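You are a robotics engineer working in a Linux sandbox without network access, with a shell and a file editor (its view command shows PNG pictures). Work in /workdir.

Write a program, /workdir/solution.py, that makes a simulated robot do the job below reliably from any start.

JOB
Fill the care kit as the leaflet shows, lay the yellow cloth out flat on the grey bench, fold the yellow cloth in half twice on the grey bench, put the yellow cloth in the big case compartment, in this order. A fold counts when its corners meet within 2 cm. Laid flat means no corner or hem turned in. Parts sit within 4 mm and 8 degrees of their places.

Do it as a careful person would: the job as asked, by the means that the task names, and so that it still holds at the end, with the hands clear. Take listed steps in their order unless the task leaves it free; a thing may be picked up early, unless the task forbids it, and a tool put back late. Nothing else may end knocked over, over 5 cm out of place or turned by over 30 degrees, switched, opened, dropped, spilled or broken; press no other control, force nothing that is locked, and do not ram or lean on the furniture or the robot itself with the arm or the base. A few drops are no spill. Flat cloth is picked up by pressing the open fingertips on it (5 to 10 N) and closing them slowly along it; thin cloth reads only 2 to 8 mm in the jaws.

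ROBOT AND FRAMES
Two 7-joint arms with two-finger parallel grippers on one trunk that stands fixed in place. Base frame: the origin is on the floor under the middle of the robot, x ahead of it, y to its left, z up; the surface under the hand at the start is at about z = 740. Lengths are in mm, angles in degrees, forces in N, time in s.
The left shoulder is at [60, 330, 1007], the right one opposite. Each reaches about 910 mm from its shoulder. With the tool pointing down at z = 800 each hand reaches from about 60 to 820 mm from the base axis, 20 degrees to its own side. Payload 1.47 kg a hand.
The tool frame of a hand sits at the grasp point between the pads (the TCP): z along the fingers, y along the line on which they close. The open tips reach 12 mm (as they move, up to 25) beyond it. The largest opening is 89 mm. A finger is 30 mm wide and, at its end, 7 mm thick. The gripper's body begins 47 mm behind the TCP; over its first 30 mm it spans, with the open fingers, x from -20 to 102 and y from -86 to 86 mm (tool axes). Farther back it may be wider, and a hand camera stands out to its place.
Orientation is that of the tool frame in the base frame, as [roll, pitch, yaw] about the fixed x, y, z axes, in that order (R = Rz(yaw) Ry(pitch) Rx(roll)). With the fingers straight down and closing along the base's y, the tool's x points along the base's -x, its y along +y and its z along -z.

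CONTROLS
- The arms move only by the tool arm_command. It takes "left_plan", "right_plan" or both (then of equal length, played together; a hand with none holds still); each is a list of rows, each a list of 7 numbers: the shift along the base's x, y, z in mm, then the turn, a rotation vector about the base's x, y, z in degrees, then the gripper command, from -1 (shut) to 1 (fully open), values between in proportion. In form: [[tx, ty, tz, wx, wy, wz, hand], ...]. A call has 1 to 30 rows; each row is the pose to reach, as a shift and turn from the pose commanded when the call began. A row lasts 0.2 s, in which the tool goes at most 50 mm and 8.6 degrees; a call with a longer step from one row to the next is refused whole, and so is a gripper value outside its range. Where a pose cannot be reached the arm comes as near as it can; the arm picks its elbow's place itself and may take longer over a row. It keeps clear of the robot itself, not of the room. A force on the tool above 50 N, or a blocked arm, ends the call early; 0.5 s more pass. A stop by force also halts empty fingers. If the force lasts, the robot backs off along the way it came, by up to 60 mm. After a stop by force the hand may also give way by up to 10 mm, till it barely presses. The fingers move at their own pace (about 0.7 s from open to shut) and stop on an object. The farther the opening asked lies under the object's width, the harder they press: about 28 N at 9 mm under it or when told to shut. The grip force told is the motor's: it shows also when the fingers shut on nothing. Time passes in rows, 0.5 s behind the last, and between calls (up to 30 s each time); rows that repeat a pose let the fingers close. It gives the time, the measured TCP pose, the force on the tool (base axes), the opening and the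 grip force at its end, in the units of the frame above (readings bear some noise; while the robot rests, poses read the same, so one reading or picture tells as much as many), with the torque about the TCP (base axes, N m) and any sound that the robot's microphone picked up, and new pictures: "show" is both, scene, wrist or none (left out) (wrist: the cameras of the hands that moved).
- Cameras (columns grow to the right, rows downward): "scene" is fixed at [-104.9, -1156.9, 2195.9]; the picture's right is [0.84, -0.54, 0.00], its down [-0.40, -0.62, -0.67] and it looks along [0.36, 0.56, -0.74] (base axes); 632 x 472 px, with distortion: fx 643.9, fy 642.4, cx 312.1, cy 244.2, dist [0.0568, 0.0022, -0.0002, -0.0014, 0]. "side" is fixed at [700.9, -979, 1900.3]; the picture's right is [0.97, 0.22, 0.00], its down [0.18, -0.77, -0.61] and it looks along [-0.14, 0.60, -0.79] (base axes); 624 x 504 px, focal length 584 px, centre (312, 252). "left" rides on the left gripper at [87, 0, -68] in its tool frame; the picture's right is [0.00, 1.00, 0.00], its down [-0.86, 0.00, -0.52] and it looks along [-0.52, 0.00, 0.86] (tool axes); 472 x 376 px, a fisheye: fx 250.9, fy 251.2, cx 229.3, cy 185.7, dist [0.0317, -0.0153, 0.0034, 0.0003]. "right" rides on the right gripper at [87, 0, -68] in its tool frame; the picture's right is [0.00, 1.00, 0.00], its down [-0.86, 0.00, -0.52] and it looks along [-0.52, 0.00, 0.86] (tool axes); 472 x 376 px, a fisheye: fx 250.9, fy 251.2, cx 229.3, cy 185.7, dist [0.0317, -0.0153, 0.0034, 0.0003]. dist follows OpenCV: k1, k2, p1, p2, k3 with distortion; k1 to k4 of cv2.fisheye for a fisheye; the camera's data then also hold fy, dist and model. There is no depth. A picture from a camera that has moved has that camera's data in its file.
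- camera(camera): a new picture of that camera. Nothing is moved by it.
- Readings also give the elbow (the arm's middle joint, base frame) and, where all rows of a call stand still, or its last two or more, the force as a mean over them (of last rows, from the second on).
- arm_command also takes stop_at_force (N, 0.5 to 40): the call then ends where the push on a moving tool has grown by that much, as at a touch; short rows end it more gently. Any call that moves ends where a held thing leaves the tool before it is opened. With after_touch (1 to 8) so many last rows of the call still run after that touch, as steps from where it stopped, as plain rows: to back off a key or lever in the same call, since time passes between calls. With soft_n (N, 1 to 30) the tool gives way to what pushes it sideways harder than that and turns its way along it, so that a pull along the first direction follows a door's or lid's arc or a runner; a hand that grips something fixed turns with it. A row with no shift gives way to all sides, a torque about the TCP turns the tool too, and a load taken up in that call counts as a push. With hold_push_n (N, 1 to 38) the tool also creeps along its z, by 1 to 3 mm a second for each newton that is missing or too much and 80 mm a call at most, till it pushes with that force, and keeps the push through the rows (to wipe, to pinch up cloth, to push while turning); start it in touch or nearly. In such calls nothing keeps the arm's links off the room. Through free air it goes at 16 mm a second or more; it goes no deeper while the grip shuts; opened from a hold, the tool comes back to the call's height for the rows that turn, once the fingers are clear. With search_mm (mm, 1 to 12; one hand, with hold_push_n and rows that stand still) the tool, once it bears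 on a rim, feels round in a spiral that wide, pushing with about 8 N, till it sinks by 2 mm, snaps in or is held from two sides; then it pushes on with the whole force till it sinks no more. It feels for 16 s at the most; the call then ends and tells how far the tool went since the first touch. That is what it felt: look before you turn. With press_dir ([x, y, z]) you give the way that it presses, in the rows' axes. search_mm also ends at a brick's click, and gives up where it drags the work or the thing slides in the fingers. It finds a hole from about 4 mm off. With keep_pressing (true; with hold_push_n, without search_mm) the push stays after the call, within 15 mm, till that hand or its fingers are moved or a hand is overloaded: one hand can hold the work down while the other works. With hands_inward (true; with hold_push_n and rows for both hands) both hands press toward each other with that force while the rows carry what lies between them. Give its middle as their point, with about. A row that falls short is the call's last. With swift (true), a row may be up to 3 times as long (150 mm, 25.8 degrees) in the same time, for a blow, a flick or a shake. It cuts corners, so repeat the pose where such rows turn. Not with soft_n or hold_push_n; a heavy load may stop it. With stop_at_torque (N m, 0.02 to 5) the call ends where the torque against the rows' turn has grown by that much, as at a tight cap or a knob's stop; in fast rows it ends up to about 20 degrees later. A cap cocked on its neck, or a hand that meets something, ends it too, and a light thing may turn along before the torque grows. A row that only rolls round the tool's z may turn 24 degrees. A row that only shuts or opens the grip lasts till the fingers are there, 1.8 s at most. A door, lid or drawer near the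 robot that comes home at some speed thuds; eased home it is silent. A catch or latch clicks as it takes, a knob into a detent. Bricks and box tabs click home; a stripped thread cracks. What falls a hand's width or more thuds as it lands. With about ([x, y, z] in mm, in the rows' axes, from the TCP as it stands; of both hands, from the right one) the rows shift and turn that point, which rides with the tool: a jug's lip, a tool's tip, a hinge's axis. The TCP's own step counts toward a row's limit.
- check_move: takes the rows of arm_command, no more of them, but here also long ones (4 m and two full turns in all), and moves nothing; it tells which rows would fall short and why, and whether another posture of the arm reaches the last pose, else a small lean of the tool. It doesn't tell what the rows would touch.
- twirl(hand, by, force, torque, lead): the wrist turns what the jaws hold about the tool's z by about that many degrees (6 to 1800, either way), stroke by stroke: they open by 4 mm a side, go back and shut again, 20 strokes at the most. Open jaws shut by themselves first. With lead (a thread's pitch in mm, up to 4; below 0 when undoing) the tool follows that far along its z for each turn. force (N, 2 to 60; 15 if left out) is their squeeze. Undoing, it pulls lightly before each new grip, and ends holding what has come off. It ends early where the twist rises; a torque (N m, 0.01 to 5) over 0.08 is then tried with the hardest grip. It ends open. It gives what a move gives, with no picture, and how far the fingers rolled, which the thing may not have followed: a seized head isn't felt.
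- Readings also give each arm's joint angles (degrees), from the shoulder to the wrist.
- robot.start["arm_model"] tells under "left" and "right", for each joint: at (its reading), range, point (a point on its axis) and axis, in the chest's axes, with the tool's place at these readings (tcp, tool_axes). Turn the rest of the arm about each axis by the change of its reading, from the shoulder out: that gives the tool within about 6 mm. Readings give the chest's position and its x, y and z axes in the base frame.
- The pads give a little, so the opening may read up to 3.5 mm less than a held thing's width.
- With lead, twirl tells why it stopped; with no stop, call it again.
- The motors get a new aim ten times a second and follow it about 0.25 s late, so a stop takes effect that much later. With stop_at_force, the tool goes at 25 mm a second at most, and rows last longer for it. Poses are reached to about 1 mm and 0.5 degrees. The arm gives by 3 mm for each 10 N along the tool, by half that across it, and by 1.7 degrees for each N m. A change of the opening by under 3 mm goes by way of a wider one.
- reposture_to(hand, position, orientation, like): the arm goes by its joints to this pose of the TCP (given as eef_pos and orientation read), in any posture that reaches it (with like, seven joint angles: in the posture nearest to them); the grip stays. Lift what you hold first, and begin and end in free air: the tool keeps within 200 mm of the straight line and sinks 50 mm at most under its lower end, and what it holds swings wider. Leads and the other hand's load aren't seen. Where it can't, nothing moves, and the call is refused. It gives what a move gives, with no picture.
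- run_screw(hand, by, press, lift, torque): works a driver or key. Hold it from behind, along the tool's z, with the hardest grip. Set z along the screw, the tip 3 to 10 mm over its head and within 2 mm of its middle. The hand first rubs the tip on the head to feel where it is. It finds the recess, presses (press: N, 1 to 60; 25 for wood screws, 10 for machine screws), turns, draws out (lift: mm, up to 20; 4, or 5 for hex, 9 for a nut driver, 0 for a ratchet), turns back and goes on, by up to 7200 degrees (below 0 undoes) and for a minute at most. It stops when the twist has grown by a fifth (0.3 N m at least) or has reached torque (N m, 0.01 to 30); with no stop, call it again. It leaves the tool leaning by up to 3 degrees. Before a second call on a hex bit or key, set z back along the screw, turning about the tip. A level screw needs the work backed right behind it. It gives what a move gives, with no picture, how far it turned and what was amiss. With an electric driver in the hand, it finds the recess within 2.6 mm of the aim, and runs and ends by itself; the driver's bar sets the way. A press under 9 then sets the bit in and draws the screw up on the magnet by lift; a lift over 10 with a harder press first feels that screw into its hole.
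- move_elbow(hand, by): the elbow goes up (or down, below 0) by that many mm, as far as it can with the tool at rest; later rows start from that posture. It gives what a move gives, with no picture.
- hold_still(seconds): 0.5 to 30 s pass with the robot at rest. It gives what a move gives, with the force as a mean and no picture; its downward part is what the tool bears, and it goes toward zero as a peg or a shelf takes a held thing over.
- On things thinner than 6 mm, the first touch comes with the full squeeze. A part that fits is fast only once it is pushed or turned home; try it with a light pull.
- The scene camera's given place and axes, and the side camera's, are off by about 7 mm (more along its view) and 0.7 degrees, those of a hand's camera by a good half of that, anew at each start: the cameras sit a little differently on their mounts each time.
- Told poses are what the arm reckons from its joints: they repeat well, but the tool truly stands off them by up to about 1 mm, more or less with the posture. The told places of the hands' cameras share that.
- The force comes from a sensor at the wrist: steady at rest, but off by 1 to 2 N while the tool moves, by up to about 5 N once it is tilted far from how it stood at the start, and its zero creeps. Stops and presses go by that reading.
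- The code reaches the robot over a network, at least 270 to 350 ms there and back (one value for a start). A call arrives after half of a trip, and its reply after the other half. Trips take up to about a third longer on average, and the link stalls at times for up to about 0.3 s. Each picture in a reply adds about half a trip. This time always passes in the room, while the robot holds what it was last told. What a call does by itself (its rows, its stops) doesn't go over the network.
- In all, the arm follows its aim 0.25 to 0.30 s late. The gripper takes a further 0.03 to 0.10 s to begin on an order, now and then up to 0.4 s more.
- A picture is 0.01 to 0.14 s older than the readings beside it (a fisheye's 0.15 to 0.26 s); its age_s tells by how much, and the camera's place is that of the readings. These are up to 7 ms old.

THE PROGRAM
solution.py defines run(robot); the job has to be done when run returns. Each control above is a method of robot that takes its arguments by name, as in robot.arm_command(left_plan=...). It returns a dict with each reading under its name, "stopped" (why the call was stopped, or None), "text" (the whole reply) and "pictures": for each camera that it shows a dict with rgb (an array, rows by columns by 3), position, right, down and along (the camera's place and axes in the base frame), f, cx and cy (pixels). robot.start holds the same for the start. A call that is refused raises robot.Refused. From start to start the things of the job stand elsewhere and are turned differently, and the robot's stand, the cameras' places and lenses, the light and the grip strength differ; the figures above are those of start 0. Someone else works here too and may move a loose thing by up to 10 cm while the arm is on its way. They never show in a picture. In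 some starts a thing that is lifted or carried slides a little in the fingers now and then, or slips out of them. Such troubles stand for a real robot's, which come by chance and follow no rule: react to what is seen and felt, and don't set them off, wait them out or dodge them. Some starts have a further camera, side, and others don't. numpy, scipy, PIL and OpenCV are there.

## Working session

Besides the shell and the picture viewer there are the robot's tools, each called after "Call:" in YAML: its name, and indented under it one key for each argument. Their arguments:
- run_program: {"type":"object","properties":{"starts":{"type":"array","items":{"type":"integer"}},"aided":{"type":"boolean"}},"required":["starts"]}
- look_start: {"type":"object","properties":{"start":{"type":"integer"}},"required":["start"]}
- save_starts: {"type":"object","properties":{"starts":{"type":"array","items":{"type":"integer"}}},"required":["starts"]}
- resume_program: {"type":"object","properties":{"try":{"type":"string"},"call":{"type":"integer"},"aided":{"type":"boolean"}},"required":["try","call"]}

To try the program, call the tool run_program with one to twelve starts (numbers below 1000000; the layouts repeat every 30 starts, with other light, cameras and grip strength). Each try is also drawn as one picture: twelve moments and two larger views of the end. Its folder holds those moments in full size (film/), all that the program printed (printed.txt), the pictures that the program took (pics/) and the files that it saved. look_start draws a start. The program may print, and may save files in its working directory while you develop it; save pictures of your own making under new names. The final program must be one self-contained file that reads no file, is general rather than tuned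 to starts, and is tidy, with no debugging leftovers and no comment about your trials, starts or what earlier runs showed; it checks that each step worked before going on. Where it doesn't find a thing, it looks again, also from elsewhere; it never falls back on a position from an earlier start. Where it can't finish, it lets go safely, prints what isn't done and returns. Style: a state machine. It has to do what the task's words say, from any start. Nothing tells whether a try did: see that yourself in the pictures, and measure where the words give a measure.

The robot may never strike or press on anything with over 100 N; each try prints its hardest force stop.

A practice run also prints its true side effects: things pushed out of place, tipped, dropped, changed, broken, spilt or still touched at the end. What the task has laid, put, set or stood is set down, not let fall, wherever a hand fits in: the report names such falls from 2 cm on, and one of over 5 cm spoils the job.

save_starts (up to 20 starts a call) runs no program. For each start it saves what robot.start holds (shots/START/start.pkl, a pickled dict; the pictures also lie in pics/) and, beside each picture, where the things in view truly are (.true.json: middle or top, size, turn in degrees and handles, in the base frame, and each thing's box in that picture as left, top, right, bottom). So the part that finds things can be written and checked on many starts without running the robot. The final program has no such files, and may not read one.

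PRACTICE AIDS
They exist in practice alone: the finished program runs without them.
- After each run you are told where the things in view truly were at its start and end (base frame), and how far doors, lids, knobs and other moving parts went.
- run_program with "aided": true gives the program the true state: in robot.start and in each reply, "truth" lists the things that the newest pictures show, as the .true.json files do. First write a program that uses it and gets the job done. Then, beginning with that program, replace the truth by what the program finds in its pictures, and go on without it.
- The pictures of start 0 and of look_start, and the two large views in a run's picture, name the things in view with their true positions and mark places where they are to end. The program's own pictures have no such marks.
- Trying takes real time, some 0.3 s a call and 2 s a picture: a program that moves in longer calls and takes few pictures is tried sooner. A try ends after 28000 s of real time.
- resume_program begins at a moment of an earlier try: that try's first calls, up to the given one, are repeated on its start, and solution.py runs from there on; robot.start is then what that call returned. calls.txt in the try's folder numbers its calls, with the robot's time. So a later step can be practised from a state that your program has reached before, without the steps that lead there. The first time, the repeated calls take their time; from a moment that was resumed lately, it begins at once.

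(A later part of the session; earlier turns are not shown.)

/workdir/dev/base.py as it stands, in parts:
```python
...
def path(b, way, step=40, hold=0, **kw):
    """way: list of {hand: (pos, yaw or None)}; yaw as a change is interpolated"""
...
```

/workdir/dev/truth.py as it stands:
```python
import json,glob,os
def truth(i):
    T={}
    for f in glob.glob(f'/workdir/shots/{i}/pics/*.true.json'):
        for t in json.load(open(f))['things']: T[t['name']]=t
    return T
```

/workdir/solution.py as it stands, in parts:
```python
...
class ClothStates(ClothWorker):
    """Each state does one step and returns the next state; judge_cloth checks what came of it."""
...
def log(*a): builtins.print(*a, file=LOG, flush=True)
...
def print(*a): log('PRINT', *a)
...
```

```bash
cd /workdir && cat dev/vary.py dev/clothonly.py dev/log.py dev/spy.py dev/mock3.py; cat dev/mock2.py
```

```text
_R = np.random.default_rng(int(time.time() * 1000) % 100000); VAR = {}
_pp0 = ClothStates.plan_pair
def _plan_pair(s, ends):
    res = _pp0(s, ends)
    log('   PAIR', [(t.place.round().tolist(), round(float(t.merit), 2), round(bearing(t.sides[h]))) for t, h in ends.values()], 'behind' if ends['right'][1] else 'beyond',
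        'OK' if res else [[round(yaw_and_lean(w.axes)[0]) for w in s.ways_onto(hand, *t.pinch_place(h), PINCH)] for hand, (t, h) in ends.items()])
    return res
ClothStates.plan_pair = _plan_pair
def _hang(s):
    try: s.arms.call('camera', camera='scene'); SHOTS.pop()
    except Exception: return ''
    t = TRUTH.get('yellow cloth')
    return '/'.join(str(int(s.arms.place('left')[2] - 25 - c[2])) for c in t['own_corners']) if t else ''
def _shake(s):
    how = 'FS'[_R.integers(2)]; s.arms.go(**{h: [s.arms.pose(h)] for h in HANDS}, wait=2); a = _hang(s)
    rows = [[ahead, 0, 0, 0, 0, 0, -1] for ahead in dict(F=(65, -65) * 4, S=(60, 60, -60, -60) * 2)[how] + (0,) * 7]
    r = s.arms.call("arm_command", left_plan=rows, right_plan=rows, swift=True)
    log('VAR', how + ('h' if s.plan[3] > 0 else 'y'), round(s.arms.place('left')[1] - s.arms.place('right')[1]), a + '>' + _hang(s))
    if r['stopped']: raise Trouble('shake: ' + r['stopped'])
ClothStates.shake = _shake

KitStates.choose_move = lambda s: s.measure_bench
LIMIT[0] = 600

IDS={0: [390.2, 37.1, 1080.1], 1: [446.7, 120.7, 1045.0], 2: [458.3, 64.5, 1003.2], 3: [436.1, 154.7, 1043.3], 4: [375.2, 111.3, 1082.3], 5: [443.9, 130.0, 1006.1], 6: [385.0, 71.3, 1082.6], 7: [427.5, 177.1, 1065.0], 8: [465.5, 258.7, 1006.6], 9: [376.8, 105.6, 1073.5], 10: [409.2, 216.1, 1054.6], 11: [409.6, 215.2, 1024.5], 12: [413.9, 205.7, 1073.8], 13: [453.0, 95.2, 1008.0], 14: [381.1, 91.6, 1056.9], 15: [445.9, 123.8, 1014.9], 16: [388.1, 52.9, 1072.0], 17: [447.7, 117.7, 1051.4], 18: [422.3, 190.7, 1086.5], 19: [415.1, 205.7, 1058.5], 20: [479.5, 235.7, 1010.5], 21: [437.2, 151.9, 1048.4], 22: [362.3, 147.7, 1094.4], 23: [375.9, 107.7, 1091.6], 24: [469.9, 138.4, 1002.6], 25: [416.9, 200.3, 1069.5], 26: [429.4, 174.6, 1070.9], 27: [390.4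, 31.1, 1095.3], 28: [365.9, 139.4, 1097.1], 29: [451.9, 99.5, 1050.6]}

import pickle, builtins
def which(robot): return min(IDS,key=lambda i: np.linalg.norm(np.subtract(IDS[i],robot.start['left_eef_pos'])))
LOG = open('log.txt', 'w'); TRUTH = {}; SHOTS = []
def log(*a): builtins.print(*a, file=LOG, flush=True)
def note(rep):
    for t in rep.get('truth') or []: TRUTH[t['name']] = t
    for name, p in (rep.get('pictures') or {}).items():
        SHOTS.append(dict(name=name, pic=p, truth=rep.get('truth'), readings={k: v for k, v in (rep if 'left_eef_pos' in rep else LAST[0]).items() if k not in ('pictures', 'truth')}))
LAST = [None]; LIMIT = [1e9]
class Spy:
    def __init__(s, robot):
        s._r = robot; s.start = robot.start; s.Refused = robot.Refused; s.n = 0; LAST[0] = robot.start; note(robot.start)
    def __getattr__(s, name):
        def f(**k):
            t = time.time(); s.n += 1
            try: rep = getattr(s._r, name)(**k)
            except s.Refused as e:
                log('  #', s.n, name, 'REFUSED', e); raise
            note(rep)
            if (rep.get('clock') or 0) > LIMIT[0]: raise TimeoutError('dev limit')
            hs = [h for h in HANDS if h + '_plan' in k or k.get('hand') == h]
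            if 'left_eef_pos' in rep: LAST[0] = rep
            extra = [l for l in rep['text'].split('\n') if 'reach' in l or 'sound' in l or 'heard' in l or 'short' in l]
            log(f"  #{s.n} [{rep.get('clock')} r{time.time()-t:.0f}] {name[:7]}", k.get('camera', ''), f'shot{len(SHOTS)-1}' if rep.get('pictures') else '', *[f"{h[0].upper()} {rep[h+'_eef_pos']} y{yaw_and_lean(Rotation.from_euler('xyz', rep[h+'_orientation'], degrees=True).as_matrix())[0]:.0f} j7 {rep[h+'_joint angles'][6]:.0f} w{rep[h+'_width']} F{rep[h+'_force']}" for h in hs if h + '_eef_pos' in rep], (rep['stopped'] or '')[:75], *extra)
            return rep
        return f
def dump(): pickle.dump(SHOTS, open('shots.pkl', 'wb'))
def ticket(name):
    import os
    for n in range(100):
        try: os.mkdir(f'/tmp/ticket_{name}_{n}'); return n
        except FileExistsError: pass
import functools, traceback
_run = run; _print = print
def print(*a): log('PRINT', *a)
def _spy(cls, name, after=None):
    f = getattr(cls, name)
    @functools.wraps(f)
    def g(self, *a, **k):
        t = time.process_time()
        if not a and not k: log('STATE', name)
        r = f(self, *a, **k)
        if after: log('   >', name, after(self, r, *a), f'cpu{time.process_time()-t:.1f}')
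        return r
    setattr(cls, name, g)
def _pp(p): return f'{p.place.round(1)} t{angle_between(p.axes[:, 2], UP):.0f}'
def _tr(name):
    t = TRUTH.get(name); return f"TRUE {t['centre']} t{t['tilt']}" if t else ''
def _mv(s, r):
    m = s.move
    return m and f'{m.part.name} {getattr(s.carry_on, "__name__", 0)} grip {m.grip.place.round(0)} pitch {angle_between(m.grip.axes[:, 2], -UP):.0f} open {m.opening:.0f} from {_pp(m.start)} {np.round(vec(*yaw_and_lean((m.start @ m.grip).axes)))} to {m.goal.place.round()} {np.round(vec(*yaw_and_lean((m.goal @ m.grip).axes)))}'
_AFTER = dict(choose_move=_mv, find_case=lambda s, r: f'{s.case.place.round(1)} {bearing(s.case.axes[:, 0]):.2f} {s.cameras["right"].mount.round(2)} ' + _tr('care kit case'),
    find_parts=lambda s, r: [f'{p.name} {_pp(q)} {_tr(p.name)}' for p, q in s.loose.items()],
    see_load=lambda s, r, v: f'{s.in_hand[1].place.round(1)} planned {s.move.grip.inverse().place.round(1)} {_pp(v.hand_pose @ s.in_hand[1])} {_tr(s.move.part.name)}',
    sits_right=lambda s, r, p, v: f'{p.name} {r} {_pp(s.case @ p.seat())} {_tr(p.name)}')
def _ct(s=None):
    t = TRUTH.get('yellow cloth')
    if not t: return ''
    c = np.array(t['own_corners']); g = ' '.join(f'{i}{j}:{int(norm(c[i] - c[j]))}' for i, j in ((0, 3), (1, 2), (0, 1), (2, 3), (0, 2), (1, 3)) if norm(c[i] - c[j]) < 60)
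    return f"TRUE {t['lies_open']} z{t['top_z']:.0f} {c.astype(int).tolist()} GAPS {g}"
def _sc(s, c, *a):
    if not c: return 'NONE ' + _ct()
    return (f'f{s.folds} cover {c.cover:.2f} whole {c.whole} len {c.lengths.round().astype(int).tolist()} rag {c.ragged:.1f} clip {c.clipped:.1f} quad {c.corners.round().astype(int).tolist()} tips '
            + ' '.join(f'({t.place[0]:.0f},{t.place[1]:.0f},{t.place[2]:.0f}):{t.merit:.2f}' for t in c.tips[:5]) + '\n        ' + _ct())
_AFTER.update(check_case=lambda s, r: _sc(s, s.cloth), see_cloth=_sc, measure_bench=lambda s, r: f"front {s.front:.1f} brink {s.brink:.1f} zone {s.zone.round()} case {s.case.place.round(1)} mount {s.cameras['left'].mount.round(3).tolist()}",
              pinch=lambda s, r, spots, *a: [(h, spots[h].place[:2].round().tolist(), s.arms.opening(h)) for h in spots], scoop=lambda s, r, *a: (r.round(1), s.arms.opening('left')))
for _c in ClothStates.__mro__[:-1]:
    for _n, _f in list(vars(_c).items()):
        if callable(_f) and (_n in _AFTER or (_f.__code__.co_argcount == 1 and _n not in ('standing', '__init__') and (_f.__doc__ or _c is not Worker) and _n not in getattr(_c, '_quiet', ()))): _spy(_c, _n, _AFTER.get(_n))
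_fit = fit_to_edges
def fit_to_edges(thing, pose, views, *a, **k):
    r = _fit(thing, pose, views, *a, **k)
    if len(views) == 1: log('     fit', getattr(thing, 'name', 'case'), (r[0].place - pose.place).round(1), turn_vector(r[0].axes @ pose.axes.T).round(1), f'share {r[1]:.2f}', f'trust {thing.trust(r[0], views, r[1]):.2f}' if hasattr(thing, 'trust') else '')
    return r
def run(robot):
    try: _run(Spy(robot))
    except Exception: print('CRASH', traceback.format_exc())
    finally: dump(); log('CPU', time.process_time())
"""Kinematic stand-in for the cloth states"""
exec(open('/workdir/dev/mock2.py').read().split('for i in map')[0].replace('or 2 * JOB[0].move.part.radius', 'or 2.0'))
SHAPE = [None]
def fake(poly, eye):
    o = Outline.__new__(Outline); poly = np.array(poly, float)
    if cv2.contourArea(np.float32(poly), True) < 0: poly = poly[::-1]
    o.points = ndimage.gaussian_filter1d(np.vstack([np.linspace(a, b, int(norm(b - a)), endpoint=False) for a, b in zip(poly, np.roll(poly, -1, 0))]), 2, axis=0, mode='wrap')
    o.seen = np.ones(len(o.points), bool); o.eye = eye; o.z = 742; o.shading = lambda *a: 0.03; o.area = cv2.contourArea(np.float32(poly)); return o
ClothWorker.outline = lambda s, v, z: fake(SHAPE[0], v.hand_pose([87, 0, -68]))
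rect = lambda m, a, b: [vec(m) + vec(x * a, y * b) / 2 for x, y in ((-1, -1), (1, -1), (1, 1), (-1, 1))]
def hook(name, shape):
    f = getattr(ClothStates, name)
    def g(s):
        r = f(s); SHAPE[0] = shape(s); return r
    g.__name__ = name; setattr(ClothStates, name, g)
def fetched(s):
    P = np.array(SHAPE[0]); k = np.argmin(norm(P - s.plan[0].place[:2])); p = s.arms.place('left')[:2]
    P[k] = p + 20 * unit(p - P.mean(0)); return P
hook('fetch_corner', fetched); hook('lay_out', lambda s: rect(s.zone, 300, 290)); hook('smooth_cloth', lambda s: rect(s.goal, 312, 312 if len(s.covers) > 1 else 295))
hook('fold_once', lambda s: rect(s.goal, 156, 312)); hook('slide_strip', lambda s: rect(s.goal, 156, 312)); hook('fold_again', lambda s: rect(s.goal, 156, 156)); hook('turn_packet', lambda s: rect(s.goal, 156, 156))
for arg in sys.argv[1:]:
    i, *d = map(int, arg.split(',')); d = vec(d or [0, 0])
    LOG = open(f'/tmp/mock_log{i}.txt', 'w'); T = truth(i); b = T['big case compartment']['top']; C = level_pose(b[0] + d[0], b[1] - 63 + d[1], 782, 0)
    c = np.array(T['yellow cloth']['own_corners'], float)[:, :2] + d; n = unit(left_of(c[3] - c[2]))
    SHAPE[0] = [c[2], (c[2] + c[3]) / 2 + n * 70, c[3], (c[3] + c[0]) / 2 + [15, 25], c[0], c[0] + [-15, 20], c[0] + [-10, 45], c[0] + [10, 60], (c[0] + c[2]) / 2 + [30, 10]]
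    Case.seek = lambda *a: (C, 1.0); L = Pose(*FOUND[i]['leaflet']) if i in FOUND and not d.any() else C @ Pose([320, 30, -42]); Leaflet.seek = lambda *a: (L, 1.0)
    Part.seek = lambda s, *a: (C @ s.seat(), 1.0)
    bench_end = lambda v, start, out: start[0] - C.place[0] + 153 if out[0] else C.place[1] + 845 - start[1]
    m = Mock(i); t = time.time(); _print = lambda *a: None; run(m); LOG.close()
    lines = open(f'/tmp/mock_log{i}.txt').read().split('\n')
    sys.stdout.write(f'{arg} {C.place[:2].round()} rows {m.rows} cpu {time.time()-t:.0f} ' + ' | '.join(l[6:90] if 'CRASH' not in l else '\n'.join(lines[k:k+24]) for k, l in enumerate(lines) if 'PRINT' in l) + ' ' + ' '.join(l[6:12] for l in lines if l.startswith(('STATE fe', 'STATE lay', 'STATE sm'))) + ' ' + ''.join(l[l.index('zone'):][:17] for l in lines if 'zone' in l)[:17] + '\n'); sys.stdout.flush()
"""Kinematic stand-in for the kit states: python3 dev/mock2.py START..."""
import pickle, sys, os, numpy as np
sys.path.insert(0, '/workdir/dev'); os.chdir('/tmp')
from truth import truth
src = open('/workdir/solution.py').read(); exec(src)
FOUND = pickle.load(open('/workdir/dev/found.pkl', 'rb'))
class Mock:
    class Refused(Exception): pass
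    def __init__(s, i):
        s.start = pickle.load(open(f'/workdir/shots/{i}/start.pkl', 'rb'))
        s.r = {k: v for k, v in s.start.items() if k not in ('pictures', 'arm_model')}
        s.m = {h: ArmModel(s.start, h) for h in HANDS}; s.rows = 0
    def reply(s, text=''): return dict(s.r, stopped=None, text=text, pictures={})
    def put(s, h, p, R, q):
        s.r[h + '_eef_pos'] = [round(float(x), 1) for x in p]; s.r[h + '_orientation'] = list(Rotation.from_matrix(R).as_euler('xyz', degrees=True)); s.r[h + '_joint angles'] = list(q)
    def arm_command(s, show=None, **k):
        text = ''
        for h in HANDS:
            if h + '_plan' not in k: continue
            rows = np.array(k[h + '_plan']); s.rows += len(rows) + 4
            assert 1 <= len(rows) <= 30 and np.linalg.norm(np.diff(np.vstack([np.zeros(7), rows])[:, :3], axis=0), axis=1).max() <= 50
            p0 = np.array(s.r[h + '_eef_pos']); R0 = Rotation.from_euler('xyz', s.r[h + '_orientation'], degrees=True).as_matrix(); Rl = R0
            for row in rows:
                p, R = p0 + row[:3], turn(row[3:6]) @ R0; assert norm(turn_vector(R @ Rl.T)) < 8.6; Rl = R
                q = s.m[h].solve(p, R, np.array(s.r[h + '_joint angles']) * [1, 1, 0.7, 1, 1, 1, 1], 1)
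                if q is None: text += f'{h} hand out of reach {p.round()} {yaw_and_lean(R)}'; break
                s.put(h, p, R, q); s.r[h + '_width'] = (row[6] + 1) * 44.4 or 2 * JOB[0].move.part.radius
        return s.reply(text)
    def reposture_to(s, hand, position, orientation, like):
        s.put(hand, position, Rotation.from_euler('xyz', orientation, degrees=True).as_matrix(), like); return s.reply()
JOB = [None]
class V:
    def __init__(s, p): s.hand_pose = p
    def hide(s, p): pass
def _view(s, hand): JOB[0] = s; return V(s.arms.pose(hand))
Worker.view = _view; fit_to_edges = lambda t, p, *a, **k: (p, 1.0); Part.trust = lambda *a: 1.0
for i in map(int, sys.argv[1:]):
    LOG = open(f'/tmp/mock_log{i}.txt', 'w'); T = truth(i); b = T['big case compartment']['top']; C = level_pose(b[0], b[1] - 63, 782, 0)
    Case.seek = lambda *a: (C, 1.0)
    if i in FOUND: L = Pose(*FOUND[i]['leaflet']); W = {k: Pose(*v) for k, v in FOUND[i]['parts'].items()}
    else:
        L = C @ Pose([345, 0, -42]); W = {}
        for p in PARTS:
            t = T.get(p.name)
            W[p.name] = Pose(t['centre'], turn([0, 0, t['yaw']]) @ turn([0, t['tilt'], 0])) if t else C @ Pose([0, -400, -42 + p.half_height])
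    Leaflet.seek = lambda *a: (L, 1.0); Part.seek = lambda s, *a: (W[s.name], 1.0)
    m = Mock(i); t = time.time(); _print = lambda *a: None; run(m); LOG.close()
    lines = open(f'/tmp/mock_log{i}.txt').read().split('\n')
    sys.stdout.write(f'{i} rows {m.rows} cpu {time.time()-t:.0f} ' + ' | '.join(l[6:90] if 'CRASH' not in l else '\n'.join(lines[k:k+20]) for k, l in enumerate(lines) if 'PRINT' in l) + ' ' + ' '.join(l[6:] for l in lines if l.startswith(('STATE set_', 'STATE hand'))) + '\n'); sys.stdout.flush()
```

```bash
cd /workdir && cat src/h_kit.py
```

```text
# ------------------------------------------------------- states: the care kit

class KitStates(Worker):
    """Each state does one step, checks it and returns the next state."""
    FREE_SPOTS = [(80, -330), (-20, -280), (180, -350), (40, 270), (-40, 270), (140, 320)]
    HANDOVER = vec(430, 0, 930)

    def get_ready(self):
        self.arms.go(left=[(PARKED["left"].place, None)])
        for hand in HANDS:
            self.arms.reposture(hand, *PARKED[hand])
        return self.find_case

    def find_case(self):
        """Finds the case, then measures it from several sides, which also tells how the camera sits."""
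        shape = Case(self.seated)
        for y in (-360, -120, -560, 100):
            views = self.look("right", [eye((470, y, 760), 90, 400, 20)])
            case, score = shape.seek(views, rectangle(150, 800, y - 350, y + 350, 765, 10), self.case)
            if score > 0.45:
                break
        else:
            raise Trouble("the case is not in sight")
        yaw = bearing(case.axes[:, 0])
        views += self.look("right", [eye(case([0, -100, 0]), yaw + side, 230 if self.in_hand else 190, 25) for side in (90, 180, 270)])
        on_rim = near(case, [50, 50, 0.05], [0.03, 0.03, 20])
        case, _ = fit_to_edges(shape, case, views, on_rim, (14, 8), remount=True)
        self.case = case
        for view in views:
            self.hide_parts(view)
        shape.open_pockets = [part for part in PARTS if part not in self.seated]
        self.case, share = fit_to_edges(shape, case, views, on_rim, (4, 2, 2), remount=True)
        if share < 0.45:
            raise Trouble("the case could not be measured")
        self.board = self.board or self.case @ Pose([72, 0, -30])
        if self.leaflet:
            self.furniture = furnished(self.board, self.case, self.leaflet)
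        return self.seat_part if self.in_hand else self.find_parts

    def hide_parts(self, view):
        for part in self.seated:
            view.hide((self.case @ part.seat())(part.rims[part.rims[:, 2] > 6 - part.half_height]))
        if self.in_hand:
            view.hide((view.hand_pose @ self.in_hand[1])(self.move.part.rims))

    def find_parts(self):
        """Looks over the board for the parts that are not seated, and farther afield for any that is missing."""
        self.arms.asked["right"] = FULLY_OPEN
        wanted, found, views = [part for part in PARTS if part not in self.seated], {}, []
        for spots in ([(128, 110), (128, -110)], [(-70, 200), (-70, -220)], [(200, 280), (200, -300)]):
            targets = [self.board(vec(spot, 8)) for spot in spots]
            sights = [eye(target, 290, 290, 30) for target in targets] + [eye(target, 70, 290, 30) for target in targets[::-1]]
            views += self.look("right", sights if self.arms.present_pose("right")[3] > 180 else sights[::-1])
            self.leaflet = self.leaflet or Leaflet().seek(views, self.board @ Pose([258, 0, -12]))[0]
            self.furniture = furnished(self.board, self.case, self.leaflet)
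            points = self.board(np.mgrid[-220:380:7, -420:380:7, -4:80:12].reshape(3, -1).T)
            points = points[self.furniture.clearance(points) > 4]
            for part in wanted:
                if part not in found:
                    pose, trust = part.seek(views, points, self.furniture)
                    if trust > 0.48:
                        found[part] = part.settled(pose, self.furniture)
                    elif self.sits_right(part, views):
                        self.seated.append(part)
            self.loose, wanted = found, [part for part in wanted if part not in self.seated]
            if len(found) == len(wanted):
                break
        return self.choose_move

    def choose_move(self):
        """Plans for the next part of the leaflet: into its pocket if that can be done in one go,
        else to a better place or stance; if no grip fits, a neighbour is moved away."""
        due = next((part for part in PARTS if part not in self.seated), None)
        if due is None:
            return self.check_kit
        if due not in self.loose:
            raise Trouble(f"the {due.name} is not in sight")
        room, pose = self.room(without=due), self.loose[due]
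        move = plan_move(due, grips_on(due), pose, turned_ways(due, self.case @ due.seat()), room, 30)
        if move:
            self.move, self.seat_in_case, self.carry_on = move, self.case.inverse() @ move.goal, self.seat_part
            return self.take_part
        distances = {part: norm(other.place - pose.place) for part, other in self.loose.items()}
        for part in sorted(distances, key=distances.get):
            move, self.carry_on = self.plan_detour(part) if distances[part] < 130 else (None, None)
            if move:
                self.move = move
                return self.take_part
        raise Trouble(f"no grip fits the {due.name}")

    def free_stances(self, part, room, stances, spots=FREE_SPOTS):
        """The part with these axes on the free spots of the bench."""
        places = [vec(self.board(vec(x - 72, y, 0))[:2], BENCH_Z) for x, y in spots]
        places = [place for place in places if room.ground.clearance(place + rectangle(-60, 60, -60, 60, 1, 6)).min() > 0]
        return [Pose(place - UP * (part.rims @ axes[2]).min(), axes) for place in places for axes in stances]

    def plan_detour(self, part):
        """A move that leaves a part upright on a free spot, or at least nearer to that, and the state that ends it."""
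        room, pose = self.room(without=part), self.loose[part]
        upright = turn(np.outer(range(0, 360, 15), UP))
        if part.stretch and part.tilt(pose) > 55:
            rolls, roll = ((90, -90), -45) if part.tilt(pose) < 135 else ((180,), -135)
            goals = [Pose(self.HANDOVER, turn([0, 0, yaw]) @ turn([roll, 0, 0])) for yaw in (0, -30, 30)]
            goals = [way for goal in goals for way in turned_ways(part, goal)]
            return plan_move(part, end_grips_on(part, rolls), pose, goals, room, 55), self.hand_over
        lying = [axes @ turn([0, pitch, 0]) for axes in upright[::3] for pitch in (90, -90)]
        for stances in (upright, lying)[:1 if part.stretch else 2]:
            move = plan_move(part, grips_on(part, -1 if part.tilt(pose) > 130 else 1), pose, self.free_stances(part, room, stances), room, 75)
            if move:
                return move, self.set_aside
        return None, None

    def take_part(self):
        """Checks from close by that the part is still there, grips it and lifts it."""
        arms, move, part = self.arms, self.move, self.move.part
        arms.asked["right"] = move.opening
        self.travel("right", backed_off(move.start @ move.grip, HOVER_Z))
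        view = self.view("right")
        pose, share = fit_to_edges(part, move.start, [view], part.resting_doubt(move.start))
        if share < 0.42:
            raise Trouble(f"the {part.name} is no longer where it was seen")
        grasp = pose @ move.grip
        depth = tip_reach(move.opening) - move.grip.own(part.rims)[:, 2].min()
        arms.go(right=[backed_off(grasp, HOVER_Z - 15), grasp @ Pose([0, 0, -depth - 6])], step=20)
        if self.feel_along("right", grasp, step=4) > 4:
            raise Trouble(f"the fingers met something above the {part.name}")
        self.grip_part("right", pose)
        del self.loose[part]
        arms.go(right=[arms.pose("right").raised(8) @ Pose([0, 0, -25])], step=10)
        return self.carry_on

    def grip_part(self, hand, pose):
        """Shuts the fingers on the part at that pose, which brings it to their middle."""
        part = self.move.part
        held = part.squeezed(self.arms.pose(hand).inverse() @ pose)
        self.arms.set_fingers({hand: 0})
        if not -8 < self.arms.opening(hand) - width_in(part, held.inverse()) < 3:
            raise Trouble(f"the fingers did not close on the {part.name}")
        self.in_hand = hand, held

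    def see_load(self, view):
        """Measures how the part sits in the fingers, where it may have slid or swung."""
        (hand, held), part, tool = self.in_hand, self.move.part, view.hand_pose
        fits = []
        for sag, pitch, handicap in ((0, 0, 0), (4, 0, 0.1), (8, 0, 0.15), (3, 12, 0.15), (3, -12, 0.15)):
            start = (tool @ held.moved(vec(0, 0, 0, 0, pitch, 0))).raised(-sag)
            pose, share = fit_to_edges(part, start, [view], near(start, [3, 0.3, 2], [0.5, 6, 1], tool.axes))
            fits.append((share - handicap, pose))
        share, pose = max(fits, key=lambda fit: fit[0])
        if share > 0.3:
            self.in_hand = hand, tool.inverse() @ pose

    def holding(self, pose):
        """The tool's pose that gives the part in hand this pose."""
        return pose @ self.in_hand[1].inverse()

    def seat_part(self):
        """Lines the part up over its pocket by sight, and feels it down to the pocket's floor."""
        arms, part, shape = self.arms, self.move.part, Case()
        shape.open_pockets = [other for other in PARTS if other not in self.seated]
        self.travel("right", self.holding(self.case @ self.seat_in_case).raised(30))
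        view = self.view("right")
        self.see_load(view)
        self.hide_parts(view)
        case, share = fit_to_edges(shape, self.case, [view], near(self.case, [4, 4, 0.05], [0.03, 0.03, 0.7]), (6, 3, 2))
        if share < 0.4:
            self.rise("right", 50)
            return self.find_case
        self.case = case
        home = self.holding(self.case @ self.seat_in_case)
        arms.go(right=[home.raised(22), home.raised(16)], step=10)
        self.feel_along("right", home.raised(-1.5), step=2)
        if arms.place("right")[2] > home.place[2] + 7:
            arms.call("arm_command", right_plan=[[0] * 6 + [-1]] * 3, hold_push_n=6, search_mm=4, press_dir=[0, 0, -1])
        if arms.place("right")[2] > home.place[2] + 7:
            self.rise("right", 15)
            return self.seat_part
        self.release("right")
        self.seated.append(part)
        if not self.sits_right(part, [self.view("right")]):
            return self.check_kit
        return self.choose_move

    def release(self, hand):
        part, held = self.move.part, self.in_hand[1]
        pose = self.arms.pose(hand) @ held
        self.arms.set_fingers({hand: width_in(part, held.inverse()) + 7})
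        self.in_hand = None
        self.rise(hand, 70)
        return pose

    def sits_right(self, part, views):
        seat = self.case @ part.seat()
        pose, share = fit_to_edges(part, seat, views, near(seat, 1.5, 2))
        return share > 0.38 and norm(pose.place - seat.place) < 5.5 and part.tilt(pose) < 7

    def put_down(self, hand, goal):
        """Lowers the part in hand till it stands, and lets go of it."""
        self.travel(hand, self.holding(goal).raised(30))
        if hand == "right":
            self.see_load(self.view(hand))
        self.arms.go(**{hand: [self.holding(goal).raised(8)]}, step=10)
        self.feel_along(hand, self.holding(goal).raised(-8), step=2)
        self.loose[self.move.part] = self.move.part.settled(self.release(hand), self.furniture)

    def set_aside(self):
        self.put_down("right", self.move.goal)
        return self.choose_move

    def hand_over(self):
        """Passes the brush to the left hand, which sets it down a quarter turn nearer to upright."""
        arms, part = self.arms, self.move.part
        self.travel("right", self.holding(self.move.goal))
        self.see_load(self.view("right"))
        right = arms.pose("right")
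        pose = right @ self.in_hand[1]
        length = pose.axes[:, 0] * np.sign(pose.axes[0, 0])
        fingers = max(np.vstack([pose.axes.T[1:], -pose.axes.T[1:]]), key=lambda side: side @ [0, -1, -1])
        end = pose.place - length * END_GRIP * np.sign((right.place - pose.place) @ length)
        left = Pose(end - 21 * fingers, np.c_[length, np.cross(fingers, length), fingers])
        held, room = left.inverse() @ pose, self.room("left")
        stances = [down(yaw) @ held.axes for yaw in (225, 270)]
        goals = self.free_stances(part, room, stances, [spot for spot in self.FREE_SPOTS if spot[1] > 0])
        goals = [goal for goal in goals if room.reaches(goal @ held.inverse())]
        arms.asked["left"] = width_in(part, held.inverse()) + 16
        if not goals or gap_between(left, arms.asked["left"], right, arms.opening("right")) < 1:
            raise Trouble("there is no room to pass the brush over")
        self.travel("left", left @ Pose([0, 0, -110]))
        arms.go(left=[left @ Pose([0, 0, -28])], step=20)
        if self.feel_along("left", left, step=4) > 4:
            self.back_off("left", 100)
            raise Trouble("the left hand met something at the brush")
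        self.grip_part("left", pose)
        self.move.start = goals[0]
        arms.set_fingers({"right": arms.opening("right") + 14})
        self.back_off("right", 100)
        self.travel("right", PARKED["right"])
        self.put_down("left", goals[0])
        self.travel("left", PARKED["left"])
        return self.choose_move

    def check_kit(self):
        """Looks into the case from two sides; a part that does not sit in its pocket is looked for again."""
        self.arms.asked["right"] = FULLY_OPEN
        yaw = bearing(self.case.axes[:, 0])
        views = self.look("right", [eye(self.case([0, -100, 0]), yaw + side, 220, 25) for side in (90, 180)])
        count, self.seated = len(self.seated), [part for part in self.seated if self.sits_right(part, views)]
        if len(self.seated) < count:
            return self.find_case
        return self.choose_move if count < len(PARTS) else self.measure_bench

    def recover_kit(self):
        """Puts back what is still held, brings the hands clear and looks anew."""
        arms = self.arms
        if self.in_hand and arms.opening(self.in_hand[0]) > 8:
            self.put_down(self.in_hand[0], self.move.start)
        self.in_hand = None
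        for hand in HANDS:
            if arms.place(hand)[2] < HOVER_Z - 10:
                arms.set_fingers({hand: max(self.move.opening, arms.opening(hand))})
                arms.go(**{hand: [backed_off(arms.pose(hand), HOVER_Z)]}, step=20)
        for hand in HANDS:
            if norm(arms.place(hand) - PARKED[hand].place) > 20:
                arms.move(**{hand: [arms.pose(hand).raised(max(BENCH_Z + 220 - arms.place(hand)[2], 0))]})
                arms.reposture(hand, *PARKED[hand])
        return self.find_parts if self.case else self.get_ready
```

```bash
cd /workdir && sed -i "s/.max() <= 50$/.max() <= (150 if k.get('swift') else 50)/" dev/mock2.py && ./mk clothonly && export OMP_NUM_THREADS=1 && (timeout 500 python3 dev/mock3.py 8,50,0 0 2>&1 | head -30 | cut -c1-400 & timeout 500 python3 dev/mock3.py 3,0,50 2 2>&1 | head -30 | cut -c1-400; wait); cat dev/story.py dev/steps.py
```

```text
3,0,50 [ 343. -200.] rows 2818 cpu 3 The job is done. fetch_ fetch_ fetch_ fetch_ fetch_ fetch_ lay_ou smooth smooth zonezone [436. 22
2 [ 493. -350.] rows 2525 cpu 3 The job is done. fetch_ fetch_ fetch_ fetch_ fetch_ lay_ou smooth smooth zonezone [526.  7
8,50,0 [ 493. -200.] rows 3951 cpu 5 carry_packet: the left hand fell short | carry_packet: the left hand fell short | carry_packet: the left hand fell short | carry_packet: the left hand fell short | carry_packet: the left hand fell short | carry_packet: the left hand fell short | carry_packet: the left hand fell short | carry_packet: the left hand fell short | Not done: recover fetch_ fetch_ fet
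0 [ 343. -400.] rows 2104 cpu 2 The job is done. fetch_ lay_ou smooth smooth zonezone [436.  2
import sys, re, glob
for d in sorted(glob.glob(f'/workdir/runs/{sys.argv[1]}*')):
    out = []; clock = 0
    for l in open(d + '/log.txt'):
        if m := re.search(r'\[([\d.]+) r', l): clock = m.group(1)
        if m := re.match(r'STATE (fetch|lay_out|smooth|fold_once|slide|fold_again|turn_p|carry|gather|unfold|hang|pull|check_case)', l): out.append(m.group(1)[:6].upper())
        elif m := re.match(r'\s+TRUE ([\d.]+).*GAPS (.*?) ?cpu', l): out.append(m.group(1) + (f'<{m.group(2)}>' if m.group(2).strip() else ''))
        elif l.startswith('VAR'): out.append('(' + ','.join(l.split()[1:]) + ')')
        elif l.startswith('PRINT'): out.append('!' + ('missL' if 'left hand did not' in l else 'missR' if 'right hand did not' in l else 'lost' if 'left the tool' in l else l[6:].split(': ')[-1][:30].strip()))
    print(d.split('start')[1], f'[{clock}]', ' '.join(out))
exec(open('/workdir/dev/env.py').read())
import re
def steps(run):
    """one record per look at the cloth, with the action that followed"""
    d = f'/workdir/runs/{run}'; S = pickle.load(open(d + '/shots.pkl', 'rb')); cam = Camera(); out = []; shots = []
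    for s in S:
        if s['name'] == 'left' and 'left_eef_pos' in s['readings'] and s['readings']['clock'] > 1 and cam.gain is None: view_of(s, cam)
    for l in open(d + '/log.txt'):
        if m := re.search(r'shot(\d+)', l): shots.append(int(m.group(1)))
        if m := re.search(r'> measure_bench.*mount (\[.*\])', l): cam.mount = np.array(eval(m.group(1)))
        if '> see_cloth' in l and 'NONE' not in l:
            t = [t for t in S[shots[-1]]['truth'] if t['name'] == 'yellow cloth']
            if t: out.append(dict(run=run, n=len(out), views=[view_of(S[k], cam) for k in shots[-2:]], truth=t[0], line=l, act='', spots={}, w={}, calls=[], msg=''))
        elif out:
            r = out[-1]
            if m := re.match(r'STATE (fetch|lay_out|smooth|fold_once|slide|fold_again|turn_p|carry|gather|pull|hang|shake)', l): r['act'] = m.group(1)
            if l.startswith('PRINT'): r['msg'] += l[6:].strip()
            hs = re.findall(r'([LR]) (\[[^\]]*\]) y(-?\d+) j7 -?\d+ w([\d.]+)', l)
            if hs and r['act']:
                hs = {h: (np.array(eval(p)), float(y), float(w)) for h, p, y, w in hs}; r['calls'].append(hs)
                if not r['spots'] and all(p[2] < 772 for p, y, w in hs.values()): r['spots'] = hs; r['k'] = len(r['calls'])
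                if r['spots'] and len(r['calls']) == r['k'] + 2: r['w'] = {h: v[2] for h, v in hs.items()}
    return out
def pic(r, half=205, n=230, k=1, tips=None):
    v, t = r['views'][k], r['truth']; c = np.array(t['own_corners'], float); q = np.vstack([c[:, :2], np.array(t['corners'])[:, :2]]); m = (q.min(0) + q.max(0)) / 2; g = np.mgrid[-half:half:n * 1j, -half:half:n * 1j]
    im = np.clip(sample(v.rgb, v.project(np.stack([m[0] - g[0], m[1] - g[1], 0 * g[0] + 742], -1))), 0, 255).astype(np.uint8)[:, :, ::-1].copy()
    px = lambda p: (int((half - (p[1] - m[1])) * n / 2 / half), int((half - (p[0] - m[0])) * n / 2 / half))
    for p in c: cv2.circle(im, px(v.on_level(v.project(p), 742)), 2, (0, 0, 255), -1)
    for x, y, z, me in tips if tips is not None else re.findall(r'\((-?\d+),(-?\d+),(\d+)\):([\d.]+)', r['line']):
        p = vec(float(x), float(y))
        if float(me) > 0.1: cv2.circle(im, px(p), 4, (255, 0, 0), 1); cv2.putText(im, f'{float(me)*100:.0f}', np.add(px(p + 20 * unit(p - m)), (-7, 4)), 0, 0.36, (0, 255, 0), 1)
    for h, (p, y, w) in r['spots'].items():
        for s in (-1, 1): cv2.line(im, px(p[:2] + s * (w / 2 + 3) * toward(y + 90) - 15 * toward(y)), px(p[:2] + s * (w / 2 + 3) * toward(y + 90) + 15 * toward(y)), (0, 0, 0) if r['w'].get(h, 9) > 0.9 else (255, 0, 255), 2)
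    cv2.putText(im, f"{r['run'][9:]}.{r['n']} {t['lies_open']} {r['act'][:6]} {list(r['w'].values())}", (3, 11), 0, 0.4, (255, 255, 255), 1)
    return im
def runs(prefix): return [os.path.basename(d) for d in sorted(glob.glob(f'/workdir/runs/{prefix}*'))]
if __name__ == '__main__':
    R = [r for run in sum((runs(p) for p in sys.argv[1].split(',')), []) for r in steps(run)]
    grid([pic(r) for r in R if eval(sys.argv[2])][:int(sys.argv[3])], 7)
```

```bash
cd /workdir && export OMP_NUM_THREADS=1 && grep -n "out of reach" /tmp/mock_log8.txt | head -3 | cut -c1-300; python3 - <<'E'
import sys; sys.path.insert(0,'dev')
from truth import truth
for i in range(30):
    b=truth(i)['big case compartment']['top']; print(i,(round(b[0]),round(b[1]-63)),end='; ')
E
cat >> dev/vary.py <<'E'
_cs0 = ClothStates.choose_step
def _choose_step(s):
    c, folds, late = s.cloth, s.folds, s.arms.readings['clock'] > 400
    r = _cs0(s)
    if r.__name__ in ('smooth_cloth', 'choose_corners'):
        if folds == 2 and c.cover < 0.33: log('VAR forced2'); s.folds = 2; return s.turn_packet
        if folds == 1 and c.cover < 0.58 and c.lengths.max() > 270: log('VAR forced1'); s.folds = 1; return s.slide_strip
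        if not folds and late and c.cover > 0.94 and c.lengths.min() > 297: log('VAR forced0'); return s.fold_once
    return r
_choose_step.__name__ = 'choose_step'; ClothStates.choose_step = _choose_step
LIMIT[0] = 620
E
./mk clothonly vary && python3 -c "import ast;ast.parse(open('solution.py').read())"
```

```text
325:  #196 [0.0 r0] arm_com   L [450.6, 703.1, 882.5] y-175 j7 -48 w80.0 F[0.0, 0.0, 0.0]  left hand out of reach [456. 710. 872.] (np.float64(180.0), array([-7.49469063e-15, -5.50000000e+01]))
347:  #206 [0.0 r0] arm_com   L [458.1, 703.1, 882.5] y-175 j7 -46 w80.0 F[0.0, 0.0, 0.0]  left hand out of reach [456. 710. 872.] (np.float64(180.0), array([-7.49469063e-15, -5.50000000e+01]))
369:  #216 [0.0 r0] arm_com   L [458.1, 703.1, 882.5] y-175 j7 -46 w80.0 F[0.0, 0.0, 0.0]  left hand out of reach [456. 710. 872.] (np.float64(180.0), array([-7.49469063e-15, -5.50000000e+01]))
0 (343, -400); 1 (443, -300); 2 (493, -350); 3 (343, -250); 4 (343, -350); 5 (343, -250); 6 (343, -350); 7 (343, -250); 8 (443, -200); 9 (393, -350); 10 (443, -250); 11 (443, -250); 12 (393, -250); 13 (343, -350); 14 (343, -300); 15 (443, -350); 16 (343, -350); 17 (443, -350); 18 (393, -250); 19 (343, -250); 20 (393, -250); 21 (393, -300); 22 (443, -250); 23 (393, -250); 24 (393, -350); 25 (343, -250); 26 (443, -250); 27 (343, -400); 28 (393, -350); 29 (343, -400); 
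```

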